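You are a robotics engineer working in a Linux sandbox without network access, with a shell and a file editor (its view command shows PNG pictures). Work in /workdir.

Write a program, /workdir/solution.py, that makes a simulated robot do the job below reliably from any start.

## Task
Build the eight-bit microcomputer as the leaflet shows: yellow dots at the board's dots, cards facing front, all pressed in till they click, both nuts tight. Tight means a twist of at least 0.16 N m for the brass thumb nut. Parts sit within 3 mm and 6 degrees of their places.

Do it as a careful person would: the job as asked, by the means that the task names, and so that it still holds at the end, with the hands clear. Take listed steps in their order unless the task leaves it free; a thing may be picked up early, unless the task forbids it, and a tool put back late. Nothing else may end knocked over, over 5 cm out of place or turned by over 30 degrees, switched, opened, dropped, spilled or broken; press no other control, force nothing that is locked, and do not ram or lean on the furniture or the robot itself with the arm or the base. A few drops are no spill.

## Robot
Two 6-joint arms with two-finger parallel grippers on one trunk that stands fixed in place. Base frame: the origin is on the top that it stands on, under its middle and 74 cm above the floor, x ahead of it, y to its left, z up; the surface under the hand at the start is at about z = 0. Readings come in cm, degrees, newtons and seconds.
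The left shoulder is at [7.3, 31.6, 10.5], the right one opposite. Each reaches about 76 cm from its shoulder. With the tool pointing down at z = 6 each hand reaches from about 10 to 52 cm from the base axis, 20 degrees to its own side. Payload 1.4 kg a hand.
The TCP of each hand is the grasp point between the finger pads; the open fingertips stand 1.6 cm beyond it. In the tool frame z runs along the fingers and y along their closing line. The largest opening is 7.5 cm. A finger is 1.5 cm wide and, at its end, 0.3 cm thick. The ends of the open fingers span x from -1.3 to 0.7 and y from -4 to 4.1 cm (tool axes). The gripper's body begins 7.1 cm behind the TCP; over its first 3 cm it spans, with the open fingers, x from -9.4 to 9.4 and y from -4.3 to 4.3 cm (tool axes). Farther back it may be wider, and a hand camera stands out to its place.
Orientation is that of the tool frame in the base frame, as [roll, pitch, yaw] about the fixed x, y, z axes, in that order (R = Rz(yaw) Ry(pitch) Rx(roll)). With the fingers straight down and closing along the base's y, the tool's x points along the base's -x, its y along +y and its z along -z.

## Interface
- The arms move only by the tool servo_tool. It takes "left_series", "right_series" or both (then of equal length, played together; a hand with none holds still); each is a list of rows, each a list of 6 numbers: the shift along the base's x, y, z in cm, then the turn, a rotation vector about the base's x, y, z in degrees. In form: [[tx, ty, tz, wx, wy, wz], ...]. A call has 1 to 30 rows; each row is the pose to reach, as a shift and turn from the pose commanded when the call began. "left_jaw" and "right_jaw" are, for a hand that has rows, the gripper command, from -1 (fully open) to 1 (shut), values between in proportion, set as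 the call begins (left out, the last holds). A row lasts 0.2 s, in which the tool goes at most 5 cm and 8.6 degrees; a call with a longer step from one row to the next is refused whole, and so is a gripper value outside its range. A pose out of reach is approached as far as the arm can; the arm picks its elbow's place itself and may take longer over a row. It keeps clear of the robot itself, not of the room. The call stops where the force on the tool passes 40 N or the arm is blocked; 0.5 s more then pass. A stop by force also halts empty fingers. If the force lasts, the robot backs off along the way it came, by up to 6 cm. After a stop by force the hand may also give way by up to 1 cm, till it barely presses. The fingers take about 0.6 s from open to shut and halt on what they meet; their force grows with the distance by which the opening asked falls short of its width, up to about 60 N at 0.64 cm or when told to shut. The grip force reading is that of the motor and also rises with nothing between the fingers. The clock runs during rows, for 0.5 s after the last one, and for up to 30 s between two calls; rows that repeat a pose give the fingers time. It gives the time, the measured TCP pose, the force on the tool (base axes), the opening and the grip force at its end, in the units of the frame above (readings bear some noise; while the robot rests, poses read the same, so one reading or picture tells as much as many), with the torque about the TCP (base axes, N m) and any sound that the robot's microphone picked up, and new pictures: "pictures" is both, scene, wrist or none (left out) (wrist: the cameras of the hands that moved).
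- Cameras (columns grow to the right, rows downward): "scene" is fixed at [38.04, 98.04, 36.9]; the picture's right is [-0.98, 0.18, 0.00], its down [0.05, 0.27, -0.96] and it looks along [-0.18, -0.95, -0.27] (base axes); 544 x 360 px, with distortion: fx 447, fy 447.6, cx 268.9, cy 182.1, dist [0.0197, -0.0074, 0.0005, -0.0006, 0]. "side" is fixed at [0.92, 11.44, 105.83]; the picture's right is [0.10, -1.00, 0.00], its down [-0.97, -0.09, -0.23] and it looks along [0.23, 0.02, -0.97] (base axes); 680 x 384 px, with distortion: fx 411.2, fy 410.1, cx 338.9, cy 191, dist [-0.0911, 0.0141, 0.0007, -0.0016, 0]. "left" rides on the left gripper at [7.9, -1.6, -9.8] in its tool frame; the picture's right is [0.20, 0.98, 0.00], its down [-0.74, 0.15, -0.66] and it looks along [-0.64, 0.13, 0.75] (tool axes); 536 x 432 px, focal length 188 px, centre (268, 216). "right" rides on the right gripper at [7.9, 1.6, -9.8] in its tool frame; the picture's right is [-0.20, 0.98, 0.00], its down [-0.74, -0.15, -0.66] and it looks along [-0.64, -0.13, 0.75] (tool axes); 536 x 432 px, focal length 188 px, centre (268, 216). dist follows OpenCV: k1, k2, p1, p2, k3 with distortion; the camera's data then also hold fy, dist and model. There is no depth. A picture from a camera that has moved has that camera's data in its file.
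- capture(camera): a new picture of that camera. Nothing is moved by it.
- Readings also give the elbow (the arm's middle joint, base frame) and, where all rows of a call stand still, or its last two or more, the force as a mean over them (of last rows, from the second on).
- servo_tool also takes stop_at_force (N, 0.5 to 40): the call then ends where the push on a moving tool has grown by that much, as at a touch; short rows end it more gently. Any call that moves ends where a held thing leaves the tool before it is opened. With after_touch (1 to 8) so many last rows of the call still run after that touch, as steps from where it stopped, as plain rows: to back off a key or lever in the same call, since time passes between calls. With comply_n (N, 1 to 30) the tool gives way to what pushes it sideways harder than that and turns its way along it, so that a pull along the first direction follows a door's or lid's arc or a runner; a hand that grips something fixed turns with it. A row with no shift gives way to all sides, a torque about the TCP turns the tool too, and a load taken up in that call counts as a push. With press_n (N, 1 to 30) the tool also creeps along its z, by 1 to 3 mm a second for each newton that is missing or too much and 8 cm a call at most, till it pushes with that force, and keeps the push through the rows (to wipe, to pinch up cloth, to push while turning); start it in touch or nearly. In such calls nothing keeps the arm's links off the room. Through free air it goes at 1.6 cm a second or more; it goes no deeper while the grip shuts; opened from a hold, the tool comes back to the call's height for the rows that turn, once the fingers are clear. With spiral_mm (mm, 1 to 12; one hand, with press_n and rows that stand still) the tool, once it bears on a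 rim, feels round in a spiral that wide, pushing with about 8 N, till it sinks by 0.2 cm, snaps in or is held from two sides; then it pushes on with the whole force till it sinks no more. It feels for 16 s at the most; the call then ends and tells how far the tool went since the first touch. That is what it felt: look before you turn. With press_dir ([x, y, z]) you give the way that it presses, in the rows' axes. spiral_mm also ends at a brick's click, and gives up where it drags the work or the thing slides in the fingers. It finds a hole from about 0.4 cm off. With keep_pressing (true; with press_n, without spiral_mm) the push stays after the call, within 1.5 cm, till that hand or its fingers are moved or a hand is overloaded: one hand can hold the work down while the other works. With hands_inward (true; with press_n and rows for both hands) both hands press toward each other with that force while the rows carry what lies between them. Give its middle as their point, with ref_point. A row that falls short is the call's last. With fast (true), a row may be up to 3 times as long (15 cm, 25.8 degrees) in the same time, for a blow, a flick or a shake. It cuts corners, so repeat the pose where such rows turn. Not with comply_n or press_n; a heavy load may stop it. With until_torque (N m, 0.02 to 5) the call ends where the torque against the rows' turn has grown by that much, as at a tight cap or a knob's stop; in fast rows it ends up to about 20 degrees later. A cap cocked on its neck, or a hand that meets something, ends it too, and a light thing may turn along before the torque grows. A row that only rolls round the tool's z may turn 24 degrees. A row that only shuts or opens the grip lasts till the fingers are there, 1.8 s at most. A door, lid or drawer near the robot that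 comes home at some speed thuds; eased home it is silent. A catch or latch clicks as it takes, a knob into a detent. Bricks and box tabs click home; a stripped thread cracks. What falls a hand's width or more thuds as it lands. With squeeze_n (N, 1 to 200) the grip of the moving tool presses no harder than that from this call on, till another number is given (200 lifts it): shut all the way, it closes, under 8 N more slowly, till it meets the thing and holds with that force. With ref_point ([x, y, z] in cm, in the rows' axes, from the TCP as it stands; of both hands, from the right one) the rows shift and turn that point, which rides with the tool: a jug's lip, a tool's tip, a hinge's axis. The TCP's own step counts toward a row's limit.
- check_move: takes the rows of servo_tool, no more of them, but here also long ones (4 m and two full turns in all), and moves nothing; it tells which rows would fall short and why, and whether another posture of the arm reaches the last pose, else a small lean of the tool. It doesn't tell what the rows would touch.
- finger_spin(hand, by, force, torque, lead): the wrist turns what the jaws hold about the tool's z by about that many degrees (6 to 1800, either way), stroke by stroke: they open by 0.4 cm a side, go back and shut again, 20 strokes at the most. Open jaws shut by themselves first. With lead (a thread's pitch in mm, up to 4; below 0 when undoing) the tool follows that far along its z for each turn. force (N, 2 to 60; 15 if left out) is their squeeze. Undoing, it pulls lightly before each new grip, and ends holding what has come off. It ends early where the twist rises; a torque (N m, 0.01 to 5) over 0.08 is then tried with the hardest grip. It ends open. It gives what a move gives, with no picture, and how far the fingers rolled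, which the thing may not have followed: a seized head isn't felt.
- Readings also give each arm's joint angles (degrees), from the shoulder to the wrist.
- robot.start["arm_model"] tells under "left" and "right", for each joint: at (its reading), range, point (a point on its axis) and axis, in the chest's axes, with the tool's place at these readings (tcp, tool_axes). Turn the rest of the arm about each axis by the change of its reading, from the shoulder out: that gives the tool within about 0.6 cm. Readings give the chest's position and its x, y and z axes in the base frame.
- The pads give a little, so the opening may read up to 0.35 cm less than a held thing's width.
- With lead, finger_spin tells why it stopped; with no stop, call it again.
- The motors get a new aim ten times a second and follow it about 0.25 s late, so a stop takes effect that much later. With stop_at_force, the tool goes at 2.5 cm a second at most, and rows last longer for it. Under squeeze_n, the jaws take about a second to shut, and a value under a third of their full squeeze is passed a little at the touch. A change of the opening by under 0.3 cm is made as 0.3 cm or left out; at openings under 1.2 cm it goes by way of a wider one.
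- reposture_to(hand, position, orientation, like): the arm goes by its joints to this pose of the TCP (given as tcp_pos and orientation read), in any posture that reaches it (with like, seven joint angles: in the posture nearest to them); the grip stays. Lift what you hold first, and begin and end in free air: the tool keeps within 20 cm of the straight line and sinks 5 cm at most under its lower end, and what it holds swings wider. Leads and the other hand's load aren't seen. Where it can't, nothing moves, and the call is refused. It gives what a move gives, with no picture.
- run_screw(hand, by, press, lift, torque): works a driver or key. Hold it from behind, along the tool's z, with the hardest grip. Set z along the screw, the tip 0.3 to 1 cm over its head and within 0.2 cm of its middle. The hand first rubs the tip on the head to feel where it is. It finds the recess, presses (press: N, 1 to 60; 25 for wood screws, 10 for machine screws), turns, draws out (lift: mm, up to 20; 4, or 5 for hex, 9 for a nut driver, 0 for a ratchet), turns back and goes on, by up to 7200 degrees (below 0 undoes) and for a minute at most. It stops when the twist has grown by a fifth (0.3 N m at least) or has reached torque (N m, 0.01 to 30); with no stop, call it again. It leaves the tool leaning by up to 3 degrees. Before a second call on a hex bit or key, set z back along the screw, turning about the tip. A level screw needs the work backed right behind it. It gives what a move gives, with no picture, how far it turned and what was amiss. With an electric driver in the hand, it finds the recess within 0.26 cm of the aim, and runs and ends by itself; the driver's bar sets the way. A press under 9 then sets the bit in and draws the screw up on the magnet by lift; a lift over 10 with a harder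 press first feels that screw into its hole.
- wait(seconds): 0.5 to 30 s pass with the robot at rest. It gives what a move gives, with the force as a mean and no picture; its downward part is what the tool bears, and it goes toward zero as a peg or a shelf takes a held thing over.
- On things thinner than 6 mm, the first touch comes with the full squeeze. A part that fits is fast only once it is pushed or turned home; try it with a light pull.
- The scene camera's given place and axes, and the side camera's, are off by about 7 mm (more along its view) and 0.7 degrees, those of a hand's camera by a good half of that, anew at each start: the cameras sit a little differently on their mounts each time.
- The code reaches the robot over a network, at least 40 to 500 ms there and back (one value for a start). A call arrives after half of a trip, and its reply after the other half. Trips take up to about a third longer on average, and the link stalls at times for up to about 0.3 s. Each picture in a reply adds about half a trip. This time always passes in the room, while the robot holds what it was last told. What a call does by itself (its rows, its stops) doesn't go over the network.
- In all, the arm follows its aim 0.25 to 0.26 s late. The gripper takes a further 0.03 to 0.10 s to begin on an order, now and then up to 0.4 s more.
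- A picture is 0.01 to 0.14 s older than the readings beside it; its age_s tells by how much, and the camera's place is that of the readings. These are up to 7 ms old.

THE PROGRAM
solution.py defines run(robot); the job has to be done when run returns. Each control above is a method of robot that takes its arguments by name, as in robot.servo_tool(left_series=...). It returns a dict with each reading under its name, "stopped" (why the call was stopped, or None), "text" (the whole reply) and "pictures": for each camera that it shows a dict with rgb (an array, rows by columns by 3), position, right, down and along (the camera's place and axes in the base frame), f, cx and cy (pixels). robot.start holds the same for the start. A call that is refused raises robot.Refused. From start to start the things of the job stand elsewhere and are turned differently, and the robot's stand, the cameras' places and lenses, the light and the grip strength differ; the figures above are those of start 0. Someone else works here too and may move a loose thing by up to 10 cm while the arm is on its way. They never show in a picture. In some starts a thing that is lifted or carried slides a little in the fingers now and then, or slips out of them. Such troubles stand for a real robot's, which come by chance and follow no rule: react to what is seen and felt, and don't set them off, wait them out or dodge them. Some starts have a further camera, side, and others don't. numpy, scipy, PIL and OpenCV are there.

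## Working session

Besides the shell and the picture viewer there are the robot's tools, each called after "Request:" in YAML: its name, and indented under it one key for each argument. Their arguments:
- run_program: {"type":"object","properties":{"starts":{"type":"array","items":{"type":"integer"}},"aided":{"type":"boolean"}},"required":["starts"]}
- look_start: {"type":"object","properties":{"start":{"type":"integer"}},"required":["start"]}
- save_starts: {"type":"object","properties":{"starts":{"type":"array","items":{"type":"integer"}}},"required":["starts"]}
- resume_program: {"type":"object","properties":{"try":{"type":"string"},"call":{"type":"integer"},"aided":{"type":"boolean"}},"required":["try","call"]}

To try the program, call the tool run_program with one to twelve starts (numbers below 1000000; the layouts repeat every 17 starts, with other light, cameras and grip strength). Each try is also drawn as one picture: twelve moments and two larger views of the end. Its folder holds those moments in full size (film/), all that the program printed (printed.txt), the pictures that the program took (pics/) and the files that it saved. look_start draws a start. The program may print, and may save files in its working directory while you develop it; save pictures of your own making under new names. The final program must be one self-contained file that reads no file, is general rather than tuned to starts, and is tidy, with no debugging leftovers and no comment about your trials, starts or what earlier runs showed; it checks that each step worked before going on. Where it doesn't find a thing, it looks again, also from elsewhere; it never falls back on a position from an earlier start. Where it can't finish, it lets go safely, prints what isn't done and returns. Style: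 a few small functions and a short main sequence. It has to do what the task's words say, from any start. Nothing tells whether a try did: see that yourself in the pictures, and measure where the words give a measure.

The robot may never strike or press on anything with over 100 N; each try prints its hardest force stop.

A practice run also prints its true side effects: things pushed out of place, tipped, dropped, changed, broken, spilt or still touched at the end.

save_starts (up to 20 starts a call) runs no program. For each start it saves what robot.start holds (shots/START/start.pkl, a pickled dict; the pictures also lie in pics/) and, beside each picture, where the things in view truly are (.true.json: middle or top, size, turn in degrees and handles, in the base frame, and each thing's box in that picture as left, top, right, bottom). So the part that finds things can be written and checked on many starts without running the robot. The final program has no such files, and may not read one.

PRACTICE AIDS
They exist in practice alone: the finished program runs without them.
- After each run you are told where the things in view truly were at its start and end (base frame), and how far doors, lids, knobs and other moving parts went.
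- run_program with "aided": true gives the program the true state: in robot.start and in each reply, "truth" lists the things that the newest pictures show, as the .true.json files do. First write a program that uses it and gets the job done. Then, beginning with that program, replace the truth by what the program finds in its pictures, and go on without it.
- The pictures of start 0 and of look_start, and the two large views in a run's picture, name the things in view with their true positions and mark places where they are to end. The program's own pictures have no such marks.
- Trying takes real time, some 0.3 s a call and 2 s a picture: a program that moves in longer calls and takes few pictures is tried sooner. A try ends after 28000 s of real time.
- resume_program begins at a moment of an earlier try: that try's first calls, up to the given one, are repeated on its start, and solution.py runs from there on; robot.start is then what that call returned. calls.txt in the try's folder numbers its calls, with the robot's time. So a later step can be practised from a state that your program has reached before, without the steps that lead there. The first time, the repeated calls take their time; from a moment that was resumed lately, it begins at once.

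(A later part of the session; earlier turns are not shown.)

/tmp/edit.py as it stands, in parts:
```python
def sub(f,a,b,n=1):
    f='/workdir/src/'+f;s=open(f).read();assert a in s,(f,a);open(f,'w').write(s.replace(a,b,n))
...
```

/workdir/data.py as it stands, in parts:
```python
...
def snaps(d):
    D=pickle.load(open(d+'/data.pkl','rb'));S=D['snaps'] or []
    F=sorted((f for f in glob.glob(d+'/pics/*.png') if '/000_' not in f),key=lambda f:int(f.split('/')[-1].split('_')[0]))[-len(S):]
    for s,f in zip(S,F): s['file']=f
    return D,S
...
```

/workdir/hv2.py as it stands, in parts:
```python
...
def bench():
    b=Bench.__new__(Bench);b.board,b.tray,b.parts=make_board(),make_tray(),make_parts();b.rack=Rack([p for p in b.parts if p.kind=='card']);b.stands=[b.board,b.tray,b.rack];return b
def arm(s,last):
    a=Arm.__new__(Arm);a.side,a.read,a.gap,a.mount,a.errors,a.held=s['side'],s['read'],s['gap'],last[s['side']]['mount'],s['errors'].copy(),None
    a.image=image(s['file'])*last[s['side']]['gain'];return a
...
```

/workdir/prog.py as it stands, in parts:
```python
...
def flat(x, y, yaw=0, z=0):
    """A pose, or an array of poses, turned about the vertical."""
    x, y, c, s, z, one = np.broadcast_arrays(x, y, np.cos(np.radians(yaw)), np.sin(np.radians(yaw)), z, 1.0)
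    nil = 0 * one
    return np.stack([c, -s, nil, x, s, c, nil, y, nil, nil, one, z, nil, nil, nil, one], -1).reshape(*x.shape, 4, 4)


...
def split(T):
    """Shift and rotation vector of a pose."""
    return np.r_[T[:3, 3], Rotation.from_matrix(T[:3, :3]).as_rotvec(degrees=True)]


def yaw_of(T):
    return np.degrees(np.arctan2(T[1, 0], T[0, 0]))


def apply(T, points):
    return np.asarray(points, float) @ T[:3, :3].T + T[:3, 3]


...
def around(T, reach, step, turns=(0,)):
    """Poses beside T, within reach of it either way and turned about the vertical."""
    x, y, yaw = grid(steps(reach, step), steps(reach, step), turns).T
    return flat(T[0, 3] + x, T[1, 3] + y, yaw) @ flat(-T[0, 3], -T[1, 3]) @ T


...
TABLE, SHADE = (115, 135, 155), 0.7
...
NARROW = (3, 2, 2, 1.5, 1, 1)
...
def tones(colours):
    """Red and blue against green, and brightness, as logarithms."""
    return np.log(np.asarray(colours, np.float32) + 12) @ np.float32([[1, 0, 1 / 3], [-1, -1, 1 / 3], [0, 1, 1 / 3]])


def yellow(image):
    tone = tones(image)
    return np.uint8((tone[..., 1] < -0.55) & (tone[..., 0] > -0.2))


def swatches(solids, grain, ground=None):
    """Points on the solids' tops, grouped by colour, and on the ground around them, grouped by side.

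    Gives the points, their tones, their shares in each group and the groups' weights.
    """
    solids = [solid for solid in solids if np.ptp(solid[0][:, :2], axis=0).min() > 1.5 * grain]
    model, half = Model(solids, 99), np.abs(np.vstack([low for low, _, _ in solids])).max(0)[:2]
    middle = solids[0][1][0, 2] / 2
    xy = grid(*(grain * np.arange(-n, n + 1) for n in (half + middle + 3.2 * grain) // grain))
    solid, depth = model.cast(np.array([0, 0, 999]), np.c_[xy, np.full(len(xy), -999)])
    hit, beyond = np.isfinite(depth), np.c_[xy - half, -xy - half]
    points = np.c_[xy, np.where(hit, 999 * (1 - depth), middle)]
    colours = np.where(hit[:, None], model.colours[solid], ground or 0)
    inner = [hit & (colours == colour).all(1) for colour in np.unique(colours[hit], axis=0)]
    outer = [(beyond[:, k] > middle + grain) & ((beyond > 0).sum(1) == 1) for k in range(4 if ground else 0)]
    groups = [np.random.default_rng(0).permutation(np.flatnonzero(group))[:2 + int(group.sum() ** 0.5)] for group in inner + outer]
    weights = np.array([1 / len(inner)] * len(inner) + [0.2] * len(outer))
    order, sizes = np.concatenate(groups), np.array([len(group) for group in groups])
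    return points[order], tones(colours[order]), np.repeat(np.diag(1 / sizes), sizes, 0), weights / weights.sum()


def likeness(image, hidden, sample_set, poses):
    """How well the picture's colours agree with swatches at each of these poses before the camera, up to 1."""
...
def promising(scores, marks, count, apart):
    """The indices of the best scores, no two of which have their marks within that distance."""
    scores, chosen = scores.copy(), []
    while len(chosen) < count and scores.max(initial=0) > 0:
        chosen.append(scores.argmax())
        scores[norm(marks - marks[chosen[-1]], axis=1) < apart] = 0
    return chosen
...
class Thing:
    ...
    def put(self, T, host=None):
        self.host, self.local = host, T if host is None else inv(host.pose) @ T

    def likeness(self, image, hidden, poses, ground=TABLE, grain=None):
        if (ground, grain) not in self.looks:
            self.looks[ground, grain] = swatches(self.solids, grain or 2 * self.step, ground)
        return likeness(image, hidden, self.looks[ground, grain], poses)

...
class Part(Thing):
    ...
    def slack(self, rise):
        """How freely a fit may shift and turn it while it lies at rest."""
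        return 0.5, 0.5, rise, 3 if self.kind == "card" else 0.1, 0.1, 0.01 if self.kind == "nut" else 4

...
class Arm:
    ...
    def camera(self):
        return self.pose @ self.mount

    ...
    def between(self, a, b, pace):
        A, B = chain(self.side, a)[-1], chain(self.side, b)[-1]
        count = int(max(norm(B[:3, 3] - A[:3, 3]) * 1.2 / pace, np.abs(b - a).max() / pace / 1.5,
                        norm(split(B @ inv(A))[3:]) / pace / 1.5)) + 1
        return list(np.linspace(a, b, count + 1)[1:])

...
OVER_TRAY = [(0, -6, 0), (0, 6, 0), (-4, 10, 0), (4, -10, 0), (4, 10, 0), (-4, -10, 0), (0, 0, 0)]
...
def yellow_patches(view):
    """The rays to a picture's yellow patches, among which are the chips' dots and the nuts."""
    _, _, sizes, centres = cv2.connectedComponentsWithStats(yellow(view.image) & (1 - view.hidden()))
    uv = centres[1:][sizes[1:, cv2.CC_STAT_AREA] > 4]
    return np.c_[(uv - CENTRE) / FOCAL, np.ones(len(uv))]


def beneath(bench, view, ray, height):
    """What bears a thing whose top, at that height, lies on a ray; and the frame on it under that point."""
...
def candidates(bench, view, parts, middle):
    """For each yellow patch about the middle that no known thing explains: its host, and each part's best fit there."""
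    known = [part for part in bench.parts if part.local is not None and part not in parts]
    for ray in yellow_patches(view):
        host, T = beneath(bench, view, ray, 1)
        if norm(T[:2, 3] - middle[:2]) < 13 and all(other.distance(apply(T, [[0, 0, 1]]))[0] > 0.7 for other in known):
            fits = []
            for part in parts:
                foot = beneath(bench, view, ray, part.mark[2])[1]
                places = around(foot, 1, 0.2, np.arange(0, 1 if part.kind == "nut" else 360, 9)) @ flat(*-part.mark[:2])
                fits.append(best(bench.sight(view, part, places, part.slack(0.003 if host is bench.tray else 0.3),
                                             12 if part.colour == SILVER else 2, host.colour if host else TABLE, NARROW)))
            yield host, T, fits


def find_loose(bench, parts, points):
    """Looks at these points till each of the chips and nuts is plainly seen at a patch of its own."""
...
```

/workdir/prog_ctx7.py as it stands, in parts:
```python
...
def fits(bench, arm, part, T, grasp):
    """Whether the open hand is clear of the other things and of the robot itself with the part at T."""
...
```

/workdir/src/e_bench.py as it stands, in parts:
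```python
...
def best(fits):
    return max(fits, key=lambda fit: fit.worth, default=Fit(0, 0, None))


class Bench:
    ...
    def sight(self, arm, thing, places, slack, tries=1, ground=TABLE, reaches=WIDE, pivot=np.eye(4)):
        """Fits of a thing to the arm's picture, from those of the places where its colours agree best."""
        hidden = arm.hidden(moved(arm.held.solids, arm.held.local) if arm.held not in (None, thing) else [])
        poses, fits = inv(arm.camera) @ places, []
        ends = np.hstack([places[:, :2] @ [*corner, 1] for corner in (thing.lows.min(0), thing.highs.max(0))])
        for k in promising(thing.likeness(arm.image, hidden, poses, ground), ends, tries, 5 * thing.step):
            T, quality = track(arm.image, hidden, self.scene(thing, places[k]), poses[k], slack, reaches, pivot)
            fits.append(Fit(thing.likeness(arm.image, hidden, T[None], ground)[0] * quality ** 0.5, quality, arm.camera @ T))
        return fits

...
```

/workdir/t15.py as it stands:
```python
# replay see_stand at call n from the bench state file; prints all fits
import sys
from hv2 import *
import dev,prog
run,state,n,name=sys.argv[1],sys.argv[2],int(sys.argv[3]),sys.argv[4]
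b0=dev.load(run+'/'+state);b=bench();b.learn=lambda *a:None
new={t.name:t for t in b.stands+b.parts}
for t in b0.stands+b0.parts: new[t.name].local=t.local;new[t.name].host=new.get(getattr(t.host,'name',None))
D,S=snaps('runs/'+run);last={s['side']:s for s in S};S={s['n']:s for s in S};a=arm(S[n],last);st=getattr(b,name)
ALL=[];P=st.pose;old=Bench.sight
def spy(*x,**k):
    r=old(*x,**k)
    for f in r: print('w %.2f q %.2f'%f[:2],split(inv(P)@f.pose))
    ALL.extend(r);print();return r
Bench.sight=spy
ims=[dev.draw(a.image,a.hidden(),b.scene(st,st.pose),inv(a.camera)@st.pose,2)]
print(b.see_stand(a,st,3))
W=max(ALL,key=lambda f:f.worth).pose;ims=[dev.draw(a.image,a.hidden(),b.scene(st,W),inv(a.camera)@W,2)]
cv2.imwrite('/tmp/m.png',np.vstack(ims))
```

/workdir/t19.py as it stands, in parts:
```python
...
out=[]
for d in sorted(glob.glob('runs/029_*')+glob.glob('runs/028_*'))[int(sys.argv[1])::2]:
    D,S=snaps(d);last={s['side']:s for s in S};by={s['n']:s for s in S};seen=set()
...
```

```bash
cd /workdir && python - <<'EOF'
from edit import *
between('b_vision.py','def yellow(image):','def swatches(','''def yellow(image):
    """Where a picture is yellow or, as under a glare, plainly yellower than all round."""
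    red, blue, bright = cv2.split(tones(cv2.GaussianBlur(image, (0, 0), 0.6)))
    beside = cv2.morphologyEx(blue, cv2.MORPH_CLOSE, np.ones((15, 15)))
    return np.uint8(((blue < -0.55) | (blue < np.minimum(beside - 0.15, -0.2)) & (bright > 4.9)) & (red > -0.2))


''')
between('f_survey.py','''                foot = beneath(bench, view, ray, part.mark[2])[1]''','''            yield host, T, fits''','''                foot = beneath(bench, view, ray, part.mark[2])[1]
                turned = around(foot, 0.8, 0.2, np.arange(0, 1 if part.kind == "nut" else 360, 9))
                places = np.vstack([turned @ flat(*-top.mean(0)[:2]) for _, top, _ in part.solids[1:]])
                fits.append(best(bench.sight(view, part, places, part.slack(0.003 if host is bench.tray else 0.3),
                                             12 if part.width < 2.1 else 3, host.colour if host else TABLE, NARROW)))
''')
sub('f_survey.py','cv2.CC_STAT_AREA] > 4]','cv2.CC_STAT_AREA] > 3]')
sub('e_bench.py','''        for k in promising(thing.likeness(arm.image, hidden, poses, ground), ends, tries, 5 * thing.step):''','''        scores = thing.likeness(arm.image, hidden, poses, ground)
        if thing is self.tray:
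            scores *= np.mean([part.likeness(arm.image, hidden, poses @ part.local, None, 0.4)
                               for part in self.parts if part.host is thing] or [1], 0)
        for k in promising(scores, ends, tries, 5 * thing.step):''')
EOF
./build.sh; python t15.py 029_start100 state_47.pkl 55 tray | head -7
cat > t20.py <<'EOF'
# replay find_loose on the survey pictures
import sys
from hv2 import *
import prog,time
L=[(2.99,-4.75),(3.39,0),(-3.74,4.8),(3.4,9.5),(-3.73,0),(-4.33,-4.8),(-3.74,9.53),(3.58,-9.55),(-3.58,-9.55)]
for d in sorted(glob.glob('runs/029_*')+glob.glob('runs/028_*'))[int(sys.argv[1])::2]:
    if len(sys.argv)>2 and d.split('start')[1] not in sys.argv[2:]: continue
    b=bench();b.learn=lambda *a:None;P={t.name:t for t in b.stands+b.parts};parts=[p for p in b.parts if p.kind in('chip','nut')]
    D,S=snaps(d);last={s['side']:s for s in S};by={s['n']:s for s in S}
    end=min([f['n'] for f in D['fits'] if f['kind']=='part']+[66]);start=max(f['n'] for f in D['fits'] if f['name']=='rack' and f['n']<end)
    F=[f for f in D['fits'] if f['name']=='tray' and start<f['n']<end];used=[]
    b.board.put(flat(200,0));b.see_stand=lambda *a:True
    def look(bench,point,h):
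        f=F[len(used)];used.append(f['n']);a=arm(by[f['n']],last);b.tray.put(a.camera@f['T']);return a
    prog.look_toward=look;a=arm(by[F[0]['n']],last);b.tray.put(a.camera@F[0]['T']);t=time.time();W={}
    old=prog.linear_sum_assignment
    def spy(m): r=old(m);W['w']=-m[r];return r
    prog.linear_sum_assignment=spy
    try: prog.find_loose(b,parts,apply(b.tray.pose,OVER_TRAY))
    except (Setback,IndexError) as e: print(d[-3:],len(F),'FAIL',W['w'].round(2),flush=True);continue
    finally: prog.linear_sum_assignment=old
    s=np.sign(-parts[0].local[1,3]);e=[min(norm(s*p.local[:2,3]-q) for q in L) for p in parts];y=[abs((yaw_of(p.local)+90*(1+s)+180)%360-180) for p in parts[:7]]
    print(d[-3:],len(F),'views',len(used),W['w'].round(2),'err %.2f yaw %.0f'%(max(e),max(y)),'%.0fs'%(time.time()-t),flush=True)
EOF
export OMP_NUM_THREADS=1; (python t20.py 0 > /tmp/a.txt 2>&1 & python t20.py 1 > /tmp/b.txt 2>&1; wait); cat /tmp/a.txt /tmp/b.txt | cut -c1-130
```

```text
w 0.18 q 0.14 [ 0.58 -0.28  0.72  0.34  2.74  3.04]

w 0.29 q 0.38 [0.44 2.91 0.28 0.74 0.   3.32]
w 0.29 q 0.38 [0.44 2.91 0.28 0.74 0.   3.31]
w 0.29 q 0.38 [0.44 2.91 0.28 0.74 0.01 3.31]

True
t68 3 views 2 [0.41 0.62 0.53 0.53 0.42 0.42 0.41 0.65 0.7 ] err 0.29 yaw 1 12s
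t71 5 views 3 [0.32 0.48 0.45 0.38 0.3  0.24 0.33 0.53 0.42] err 0.49 yaw 2 14s
t74 2 views 2 [0.35 0.56 0.55 0.45 0.4  0.39 0.34 0.65 0.61] err 0.32 yaw 2 12s
t80 3 views 3 [0.35 0.61 0.49 0.29 0.34 0.4  0.4  0.65 0.56] err 0.32 yaw 2 18s
t84 4 views 4 [0.35 0.48 0.41 0.3  0.43 0.37 0.37 0.57 0.5 ] err 0.08 yaw 2 22s
t86 7 views 2 [0.41 0.56 0.41 0.48 0.31 0.33 0.25 0.68 0.53] err 0.44 yaw 1 12s
t89 5 views 2 [0.34 0.56 0.46 0.41 0.36 0.34 0.31 0.59 0.56] err 0.35 yaw 1 13s
t92 4 views 2 [0.27 0.45 0.51 0.27 0.42 0.4  0.39 0.62 0.54] err 0.10 yaw 2 13s
t94 3 views 3 [0.41 0.53 0.44 0.46 0.39 0.43 0.34 0.38 0.6 ] err 0.40 yaw 3 19s
t96 7 views 2 [0.31 0.6  0.45 0.38 0.42 0.39 0.4  0.63 0.58] err 0.07 yaw 1 12s
t98 3 views 3 [0.34 0.49 0.56 0.29 0.38 0.4  0.38 0.61 0.46] err 0.37 yaw 3 16s
t70 5 views 2 [0.4  0.6  0.55 0.47 0.38 0.38 0.43 0.7  0.65] err 0.38 yaw 1 13s
t73 5 views 2 [0.39 0.63 0.57 0.49 0.39 0.38 0.39 0.69 0.65] err 0.37 yaw 1 12s
t75 7 views 2 [0.3  0.46 0.57 0.36 0.36 0.36 0.37 0.64 0.49] err 0.10 yaw 3 13s
t82 3 views 3 [0.39 0.5  0.37 0.46 0.35 0.29 0.23 0.58 0.53] err 0.16 yaw 1 18s
100 2 views 2 [0.43 0.63 0.5  0.5  0.43 0.46 0.35 0.72 0.52] err 0.03 yaw 2 14s
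t88 4 views 2 [0.41 0.52 0.53 0.44 0.38 0.31 0.4  0.5  0.69] err 0.09 yaw 5 13s
t91 4 views 2 [0.33 0.49 0.56 0.35 0.35 0.31 0.37 0.6  0.58] err 0.36 yaw 2 13s
t93 3 views 2 [0.35 0.51 0.49 0.37 0.41 0.32 0.34 0.6  0.59] err 0.31 yaw 2 13s
t95 5 views 2 [0.37 0.57 0.57 0.44 0.36 0.4  0.37 0.67 0.65] err 0.39 yaw 1 13s
t97 3 views 3 [0.26 0.59 0.47 0.29 0.44 0.38 0.4  0.47 0.52] err 0.25 yaw 2 18s
```

```bash
cd /workdir && grep -v "facing" runs/029_start88/log.txt | sed -n '/FIT back nut/,/in recover/p' | grep -v "see board\|settle" | cut -c1-190 | awk 'NR<45' ; echo; grep -v "facing\|settle\|see " runs/029_start92/log.txt | sed -n '/FIT red card/,/SETBACK/p' | cut -c1-210 | awk 'NR<30'
```

```text
[813] FIT back nut real 1389 cpu 127
[818]  plan back nut right tilt 20 [  5.44  24.15  95.94  53.68  71.12 -79.13] None 6.6s
[822]     see tray  w 0.43 q 0.37 3 [-0.03 -0.21 -0.24  0.03 -0.36  0.65]
[822]     see back nut  w 0.38 q 0.55 [-0.02  0.05 -0.   -0.  ]
[822]  grip
[824]     see tray  w 0.34 q 0.33  [-0.25 -0.02 -0.02  0.03  0.09 -0.31]
[824]     see back nut  w 0.37 q 0.53 [-0.    0.01 -0.   -0.  ]
[826]   height -0.17
[828]     see back nut  w 0.26 q 0.35 [ 0.23  0.1   0.   -0.  ]
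[830]     see back nut  w 0.24 q 0.28 [ 0.03 -0.03 -0.   -0.  ]
[832]    grip 2.27 59.6
[833]  insert
[836]     held w 0.32 q 0.42 moved 0.05 rel [-0.21  0.33  3.29 75.6 ] true [  -0.16    0.22    3.4  -104.      0.  ]
[836]  gauge
[839]     held w 0.31 q 0.47 moved 0.00 rel [-0.09 -2.73  0.97 75.14] true [  -0.03   -2.8     1.1  -104.      1.  ]
[842]     held w 0.28 q 0.43 moved 0.02 rel [ 0.01 -2.85  0.64 74.69] true [   0.08   -2.88    0.7  -105.      1.  ]
[844]    push 2 [2.8 5.7 4.1] [ 0.04 -0.05 -0.02]
[845]     held w 0.31 q 0.44 moved 0.00 rel [-0.05 -2.88 -0.1  74.68] true [   0.   -3.    0. -105.    1.]
[845]   landed [ 0.  -2.8  0. ] miss [-0.05 -0.08 -0.1 ]
[845]   height 0.10
[849]     held w 0.36 q 0.50 moved 0.03 rel [-0.06  0.23  1.86 74.72] true [   0.02    0.36    1.9  -105.      1.  ]
[857]     held w 0.31 q 0.41 moved 0.01 rel [ 0.02 -0.16  0.81 75.17] true [   0.11   -0.14    0.8  -104.      0.  ]
[863]     held w 0.35 q 0.47 moved 0.02 rel [-0.01 -0.02  1.05 74.87] true [   0.09   -0.04    1.1  -105.      0.  ]
[865]    push 2 [4.5 4.7 1.8] [ 0.04 -0.03 -0.06]
[866]     held w 0.31 q 0.47 moved 0.01 rel [-0.08 -0.02  0.48 74.91] true [  -0.03    0.04    0.5  -105.      0.  ]
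[866]   landed [0.  0.  0.8] miss [-0.08 -0.02 -0.32]
[869]  tighten
[879]  strokes left 222 tilt 0
[888]    grip 2.25 47.1
[892]    turn 0.05 [-0.1  -1.36  0.25 -0.48 -0.14  1.13] 2.24
[902]    grip 2.28 47.7
[906]    turn 0.06 [-0.18 -1.67  0.12 -0.31 -0.1   1.43] 2.27
[916]    grip 2.29 47.4
[918]   !! stopped in row 7 (left hand): the held thing left the tool; the commanded pose is now the measured one []
[918] SETBACK the left arm was stopped in row 7 (left hand): the held thing left the tool; the commanded pose is now the measured one
[918]  recover
[925]   confirm board ['0.18/0.33', '0.04/0.04', '0.05/0.05', '0.18/0.33', '0.07/0.06'] [ 34.95   3.29  -0.07  -0.08   0.46 -10.61]
[927]   confirm board ['0.18/0.33', '0.05/0.05', '0.18/0.33', '0.18/0.33', '0.05/0.04'] [ 35.08   3.52  -0.01  -0.03   0.4  -10.26]
[929]   confirm board ['0.18/0.34', '0.18/0.34', '0.06/0.04', '0.18/0.34', '0.18/0.34'] [ 35.09   3.48  -0.03  -0.05   0.47 -10.22]
[953]   confirm board ['0.05/0.04', '0.05/0.06', '0.06/0.06', '0.04/0.04', '0.07/0.06'] [ 34.92   4.03   0.18  -3.18  -6.46 174.81]
[958]   confirm board ['0.05/0.03', '0.06/0.06', '0.07/0.07', '0.06/0.05', '0.04/0.03'] [ 34.96 -20.45  -1.37  -6.8   -1.1   -5.84]
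[963]   confirm board ['0.07/0.06', '0.06/0.04', '0.06/0.04', '0.06/0.04', '0.05/0.07'] [ 33.65   0.36  -2.04  -4.74  -0.6  150.01]
[985]   confirm board ['0.18/0.33', '0.18/0.33', '0.06/0.05', '0.07/0.07', '0.04/0.04'] [ 35.03   3.4   -0.09   0.06   0.38 -10.57]
[987]   confirm board ['0.17/0.33', '0.05/0.04', '0.17/0.33', '0.17/0.33', '0.06/0.04'] [ 35.03   3.34   0.01   0.     0.26 -10.49]

[505] FIT red card real 912 cpu 87
[507]    hindrance left [-48.39 -42.38 147.19  64.25  70.2  114.9 ] 12 left hand would fall short: row 10 (row 10: the arm would meet the robot's body; short by 1.6 cm and 2.0 degrees; another posture of the ar
[510]    hindrance left [ 65.06   0.73 114.29  57.74  84.59 -58.29] inf left hand would fall short: row 6, 7, 8, 9, 10, 11 (row 6: joint 6 at its end (1 is at the shoulder); short by 3.6 cm and 169.0 degrees; a
[512]    hindrance left [ 70.     7.02 109.08  63.09  92.61 -53.29] inf left hand would fall short: row 6, 7, 8, 9, 10, 11 (row 6: joint 6 at its end (1 is at the shoulder); short by 3.7 cm and 168.0 degrees; a
[514]    hindrance left [ 62.26  -2.05 116.74  55.42  80.16 -60.81] inf left hand would fall short: row 6, 7, 8, 9, 10, 11 (row 6: joint 6 at its end (1 is at the shoulder); short by 3.6 cm and 168.0 degrees; a
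[516]    hindrance left [ 72.13  10.47 106.35  66.1   96.22 -50.77] inf left hand would fall short: row 6, 7, 8, 9, 10, 11 (row 6: joint 6 at its end (1 is at the shoulder); short by 3.7 cm and 169.0 degrees; a
[518]    hindrance left [ 64.8    1.28 113.74  57.35  85.18 -51.56] inf left hand would fall short: row 6, 7, 8, 9, 10, 11 (row 6: joint 6 at its end (1 is at the shoulder); short by 3.7 cm and 176.0 degrees; a
[519]    hindrance left [ 69.2    8.37 107.53  63.79  92.43 -47.07] inf left hand would fall short: row 6, 7, 8, 9, 10, 11 (row 6: joint 6 at its end (1 is at the shoulder); short by 3.7 cm and 176.0 degrees; a
[520]    hindrance left [ 62.27  -1.97 116.71  54.43  81.12 -53.8 ] inf left hand would fall short: row 6, 7, 8, 9, 10, 11 (row 6: joint 6 at its end (1 is at the shoulder); short by 3.7 cm and 175.0 degrees; a
[521]    hindrance left [ 71.08  12.14 104.32  67.29  95.65 -44.8 ] inf left hand would fall short: row 6, 7, 8, 9, 10, 11 (row 6: joint 6 at its end (1 is at the shoulder); short by 3.7 cm and 176.0 degrees; a
[521]  plan red card left tilt 20 [ 70.94  23.82  92.64  78.32  98.48 -29.66] None 3.9s
[526]  grip
[532]    grip 0.72 58.2
[533]  insert
[539]     held w 0.30 q 0.43 moved 0.00 rel [-0.08 -0.17  3.33  1.27] true [-0.06 -0.13  3.4   2.    1.  ]
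[539]  gauge
[542]     held w 0.27 q 0.44 moved 0.00 rel [1.2  0.12 2.5  7.03] true [1.2  0.38 2.6  7.   4.  ]
[553]     held w 0.28 q 0.43 moved 0.00 rel [1.23 0.42 1.39 7.41] true [1.25 0.57 1.4  8.   3.  ]
[564]     held w 0.27 q 0.44 moved 0.00 rel [1.12 0.42 1.34 6.84] true [1.13 0.5  1.4  7.   2.  ]
[575]     held w 0.27 q 0.42 moved 0.00 rel [1.19 0.3  1.47 7.4 ] true [1.22 0.47 1.5  8.   3.  ]
[586]     held w 0.27 q 0.44 moved 0.00 rel [1.15 0.33 1.39 6.76] true [1.13 0.5  1.4  7.   2.  ]
[588]   !! None ["left hand out of reach, approached as far as the arm can: row 7 (row 7: the arm would meet the robot's body; short by 0.7 cm and 2.0 degrees)"]
[588] SETBACK the left arm fell short
[595] FIT red card real 1085 cpu 94
[595]  insert
[599]     held w 0.28 q 0.41 moved 0.00 rel [-0.2  -0.14  3.56  2.19] true [-0.16 -0.11  3.6   2.    2.  ]
[599]  gauge
[602]     held w 0.27 q 0.44 moved 0.00 rel [1.28 0.09 2.48 6.72] true [1.18 0.28 2.5  7.   4.  ]
[613]     held w 0.26 q 0.43 moved 0.00 rel [1.04 0.27 1.35 6.6 ] true [1.1 0.4 1.4 7.  2. ]
```

```bash
cd /workdir && grep -v "facing\|settle\|see board" runs/029_start97/log.txt | sed -n '/FIT yellow card/,/\[740\]/p' | cut -c1-150 | awk 'NR<48'; echo ......; grep -v "facing\|settle\|see board" runs/029_start97/log.txt | sed -n '/FIT bar/,$p' | cut -c1-200 | awk 'NR<32'
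```

```text
[558] FIT yellow card real 1004 cpu 87
[560]  plan yellow card left tilt 10 [-18.4    3.52 112.35  58.4   96.56  59.67] None 0.3s
[563]     see rack  w 0.35 q 0.44 3 [-0.54  0.28  0.41  0.93 -0.01  0.99]
[563]  grip
[565]     see rack  w 0.32 q 0.46  [-0.01  0.08 -0.05 -0.03 -0.03  0.2 ]
[569]     see rack  w 0.30 q 0.41  [ 0.07  0.15 -0.07  0.1   0.02 -0.12]
[571]    grip 0.7 56.2
[572]  insert
[575]     held w 0.32 q 0.45 moved 0.00 rel [-0.41 -0.16  3.55  0.12] true [-0.27 -0.22  3.6   0.    0.  ]
[575]  gauge
[578]     held w 0.27 q 0.43 moved 0.00 rel [1.28 0.01 2.05 0.24] true [ 1.4  -0.04  2.1   0.    0.  ]
[580]     held w 0.28 q 0.42 moved 0.00 rel [ 1.25 -0.17  1.49 -0.51] true [ 1.36 -0.23  1.6  -1.    0.  ]
[582]    push 10 [ 3.9 -4.4 10.5] [-0.05 -0.02 -0.1 ]
[583]     held w 0.30 q 0.46 moved 0.00 rel [ 1.21 -0.18  0.64 -0.56] true [ 1.26 -0.21  0.7  -1.    1.  ]
[583]   landed [1.2 0.  0.8] miss [ 0.01 -0.18 -0.16]
[583]   height 0.16
[587]     held w 0.32 q 0.47 moved 0.00 rel [ 0.    0.14  1.55 -0.16] true [0.2  0.09 1.5  0.   0.  ]
[591]     held w 0.31 q 0.48 moved 0.00 rel [-0.   -0.05  1.09 -0.04] true [ 0.17 -0.1   1.    0.    0.  ]
[593]    push 10 [ 1.1 -0.5  5.5] [-0.08 -0.01 -0.1 ]
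[594]     held w 0.32 q 0.50 moved 0.00 rel [-0.09 -0.02  0.65 -0.05] true [0.09 0.01 0.5  0.   1.  ]
[594]   landed [0.  0.  0.8] miss [-0.09 -0.02 -0.15]
[598]     held w 0.31 q 0.48 moved 0.00 rel [ 0.01  0.07  1.67 -0.01] true [0.2  0.09 1.6  0.   0.  ]
[603]     held w 0.32 q 0.48 moved 0.00 rel [-0.04 -0.05  1.01  0.23] true [ 0.18 -0.    0.9   0.    0.  ]
[605]    push 10 [ 0.5 -1.   7.3] [-0.09 -0.05 -0.15]
[606]     held w 0.32 q 0.50 moved 0.00 rel [-0.08 -0.03  0.63  0.13] true [0.09 0.01 0.5  0.   1.  ]
[606]   landed [0.  0.  0.8] miss [-0.08 -0.03 -0.17]
[607]    push 10 [ 4.1 -3.5 11.1] [-0.01 -0.03  0.  ]
[608]    push 13 [ 2.7 -1.6 12.2] [-0.02  0.02 -0.05]
[609]    push 16 [ 0.8  0.  14.3] [-0.03  0.02 -0.05]
[610]    push 19 [ 1.4 -0.5 17.7] [-0.04  0.02 -0.13]
[611]    push 22 [ 0.3  0.2 19.1] [-0.07  0.04 -0.08]
[615]  press_top
[616]    grip 0.0 43.1
[626]    push 10 [ 4.3 -3.8 10.2] [-0.12 -0.06 -0.09]
[627]    push 13 [ 3.2 -3.2 12.9] [-0.07 -0.02 -0.1 ]
[628]    push 16 [ 2.  -1.6 15.2] [-0.05  0.06 -0.09]
[629]    push 19 [ 2.5 -2.3 18.1] [-0.09  0.15 -0.12]
[630]    push 22 [ 2.4 -1.8 20.5] [-0.02 -0.03 -0.04]
[631]    push 25 [ 1.5 -1.2 23.7] [-0.14  0.09 -0.18]
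[632]    push 28 [ 0.6 -0.7 26. ] [ 0.01  0.01 -0.03]
[634] SETBACK the yellow card did not click
[634]  recover
[639]  locate
[641]     see yellow card  w 0.28 q 0.17 [-1.38 -1.3   0.01 11.78]
[641]   by_seat True [-1.38 -1.3   0.41 -1.24 -0.32 11.78]
[641] FIT yellow card real 1124 cpu 94
[643]  plan yellow card left tilt 10 [-41.71  33.95  67.43  70.43  94.58  26.93] None 0.8s
......
[885] FIT bar real 1509 cpu 114
[888]    hindrance right [82.14 49.32 58.15 53.19 85.95 -8.2 ] inf right hand would fall short: row 6, 7, 8, 9, 10, 11 (row 6: the arm would meet the robot's body; short by 1.8 cm and 2.0 degrees; no 
[889]    hindrance right [81.81 43.43 69.59 42.68 85.03 -8.18] inf right hand would fall short: row 6, 7, 8, 9, 10, 11 (row 6: the arm would meet the robot's body; short by 1.8 cm and 2.0 degrees; no 
[890]    hindrance right [81.46 38.64 79.27 32.83 84.08 -8.08] inf right hand would fall short: row 6, 7, 8, 9, 10, 11 (row 6: the arm would meet the robot's body; short by 1.8 cm and 2.0 degrees; no 
[890] SETBACK no arm can bring the bar to its place
[890]  recover
[893]  locate
[893]   by_seat False [-26.48 -18.44  -8.32   0.77   0.9  -99.79]
[896]   confirm bar ['0.24/0.38', '0.31/0.77', '0.19/0.30', '0.17/0.26', '0.05/0.17'] [  16.41   20.18    0.89    5.59    0.78 -178.17]
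[896] FIT bar real 1522 cpu 116
[899]    hindrance right [ 78.88  50.88  54.73  60.27  85.7  -12.52] inf right hand would fall short: row 7, 8, 9, 10, 11 (row 7: the arm would meet the robot's body; short by 1.1 cm and 0.0 degrees; 
[901]  plan bar left tilt 15 [-37.48 -36.89 155.87  51.14 100.2   51.38] None 5.9s
[905]     see bar  w 0.16 q 0.35 [ 0.02  0.01  0.   -0.05]
[905]  grip
[907]     see bar  w 0.15 q 0.26 [-0.18  0.05 -0.    0.18]
[916]   !! stopped in row 6 (left hand): the force on the tool passed its limit at 44 N (the readings are from after the stop); the commanded pose is now the measured one []
[916] SETBACK the left arm was stopped in row 6 (left hand): the force on the tool passed its limit at 44 N (the readings are from after the stop); the commanded pose is now the measured one
[916]  recover
[920]  locate
[920]   by_seat False [-23.66 -16.03  -8.28   0.8    0.9  -98.73]
[923]   confirm bar ['0.35/0.80', '0.35/0.80', '0.18/0.31', '0.05/0.13', '0.10/0.09'] [  16.44   20.14    0.85    4.68    0.56 -178.08]
[923] FIT bar real 1551 cpu 118
[926]    hindrance right [ 78.84  50.78  54.91  60.2   85.66 -12.67] inf right hand would fall short: row 7, 8, 9, 10, 11 (row 7: the arm would meet the robot's body; short by 1.0 cm and 0.0 degrees; 
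[927]    hindrance left [-37.56 -36.78 155.83  51.03 100.16  51.17] 12 left hand would fall short: row 10 (row 10: the arm would meet the robot's body; short by 1.0 cm and 0.0 degrees; another posture
[928]    hindrance right [ 78.36  44.5   66.65  49.86  84.33 -12.77] 24 right hand would fall short: row 9, 10 (row 9: the arm would meet the other arm; short by 0.8 cm and 0.0 degrees; another postur
[929]    hindrance left [-31.54 -40.46 157.49  51.35 105.24  56.52] inf left hand would fall short: row 6, 7, 10 (row 6: the arm would meet the robot's body; short by 0.9 cm and 4.0 degrees; another p
[930]    hindrance right [ 77.86  39.35  76.5   40.3   82.95 -12.76] 12 right hand would fall short: row 10 (row 10: the arm would meet the robot's body; short by 1.4 cm and 0.0 degrees; another postu
[931]    hindrance left [-24.63 -43.15 158.93  52.19 110.89  62.77] inf left hand would fall short: row 6, 7, 8, 9, 10, 11 (row 6: the arm would meet the robot's body; short by 1.7 cm and 7.0 degrees;
[932]  plan bar left tilt 15 [-37.56 -36.78 155.83  51.03 100.16  51.17] None 7.4s
[936]     see bar  w 0.16 q 0.32 [ 0.02 -0.04  0.   -0.08]
[936]  grip
```

```bash
cd /workdir && sed -n '/\[905\]  grip/,/\[916\] SETB/p' runs/029_start97/log.txt | cut -c1-150; grep "SETB" runs/029_start97/log.txt | tail -6 | cut -c1-100; grep -v "facing\|settle\|see board\|hindr" runs/029_start97/log.txt | sed -n '/\[643\]/,/FIT blue/p' | grep "see\|plan\|grip \|SETB\|push [12]\|heard\|by_seat\|landed" | cut -c1-120 | tail -22; python show.py 029_start97 z=1.2 617 622 641 907; python - <<'EOF'
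from hv2 import *
D,S=snaps('runs/029_start97');print([s['n'] for s in S if 610<s['n']<645])
EOF
```

```text
[905]  grip
[907]     see bar  w 0.15 q 0.26 [-0.18  0.05 -0.    0.18]
[915]    settle 8 [ 0.03 -0.29  0.46] [ 0.18 -0.5  -0.2 ] bias [-0.15  1.03  3.   -3.   -2.71  1.11]
[916]   !! stopped in row 6 (left hand): the force on the tool passed its limit at 44 N (the readings are from after the stop); the commanded pose is 
[916] SETBACK the left arm was stopped in row 6 (left hand): the force on the tool passed its limit at 44 N (the readings are from after the stop); th
[916] SETBACK the left arm was stopped in row 6 (left hand): the force on the tool passed its limit 
[938] SETBACK the bar is not where it should be
[960] SETBACK the bar is not where it should be
[997] SETBACK the bar is not where it should be
[1030] SETBACK the bar is not where it should be
[1073] SETBACK the bar is not where it should be
[643]  plan yellow card left tilt 10 [-41.71  33.95  67.43  70.43  94.58  26.93] None 0.8s
[683]    grip 0.0 43.0
[683] SETBACK the fingers missed the yellow card
[690]     see yellow card  w 0.30 q 0.19 [ 0.17 -1.01  0.04  3.5 ]
[690]   by_seat True [ 0.17 -1.01  0.44  4.66  0.11  3.5 ]
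[692]  plan yellow card left tilt 20 [-43.52  23.66  84.12  53.19  95.99  33.56] None 1.1s
[700]   !! None ['heard: snap']
[732]    grip 0.0 42.6
[732] SETBACK the fingers missed the yellow card
[617, 620, 624, 641]Traceback (most recent call last):
  File "/workdir/show.py", line 16, in <module>
    n=int(a);s=S[n];im=(image(s['file'])*last[s['side']]['gain']).clip(0,255)
               ~^^^
KeyError: 622
```

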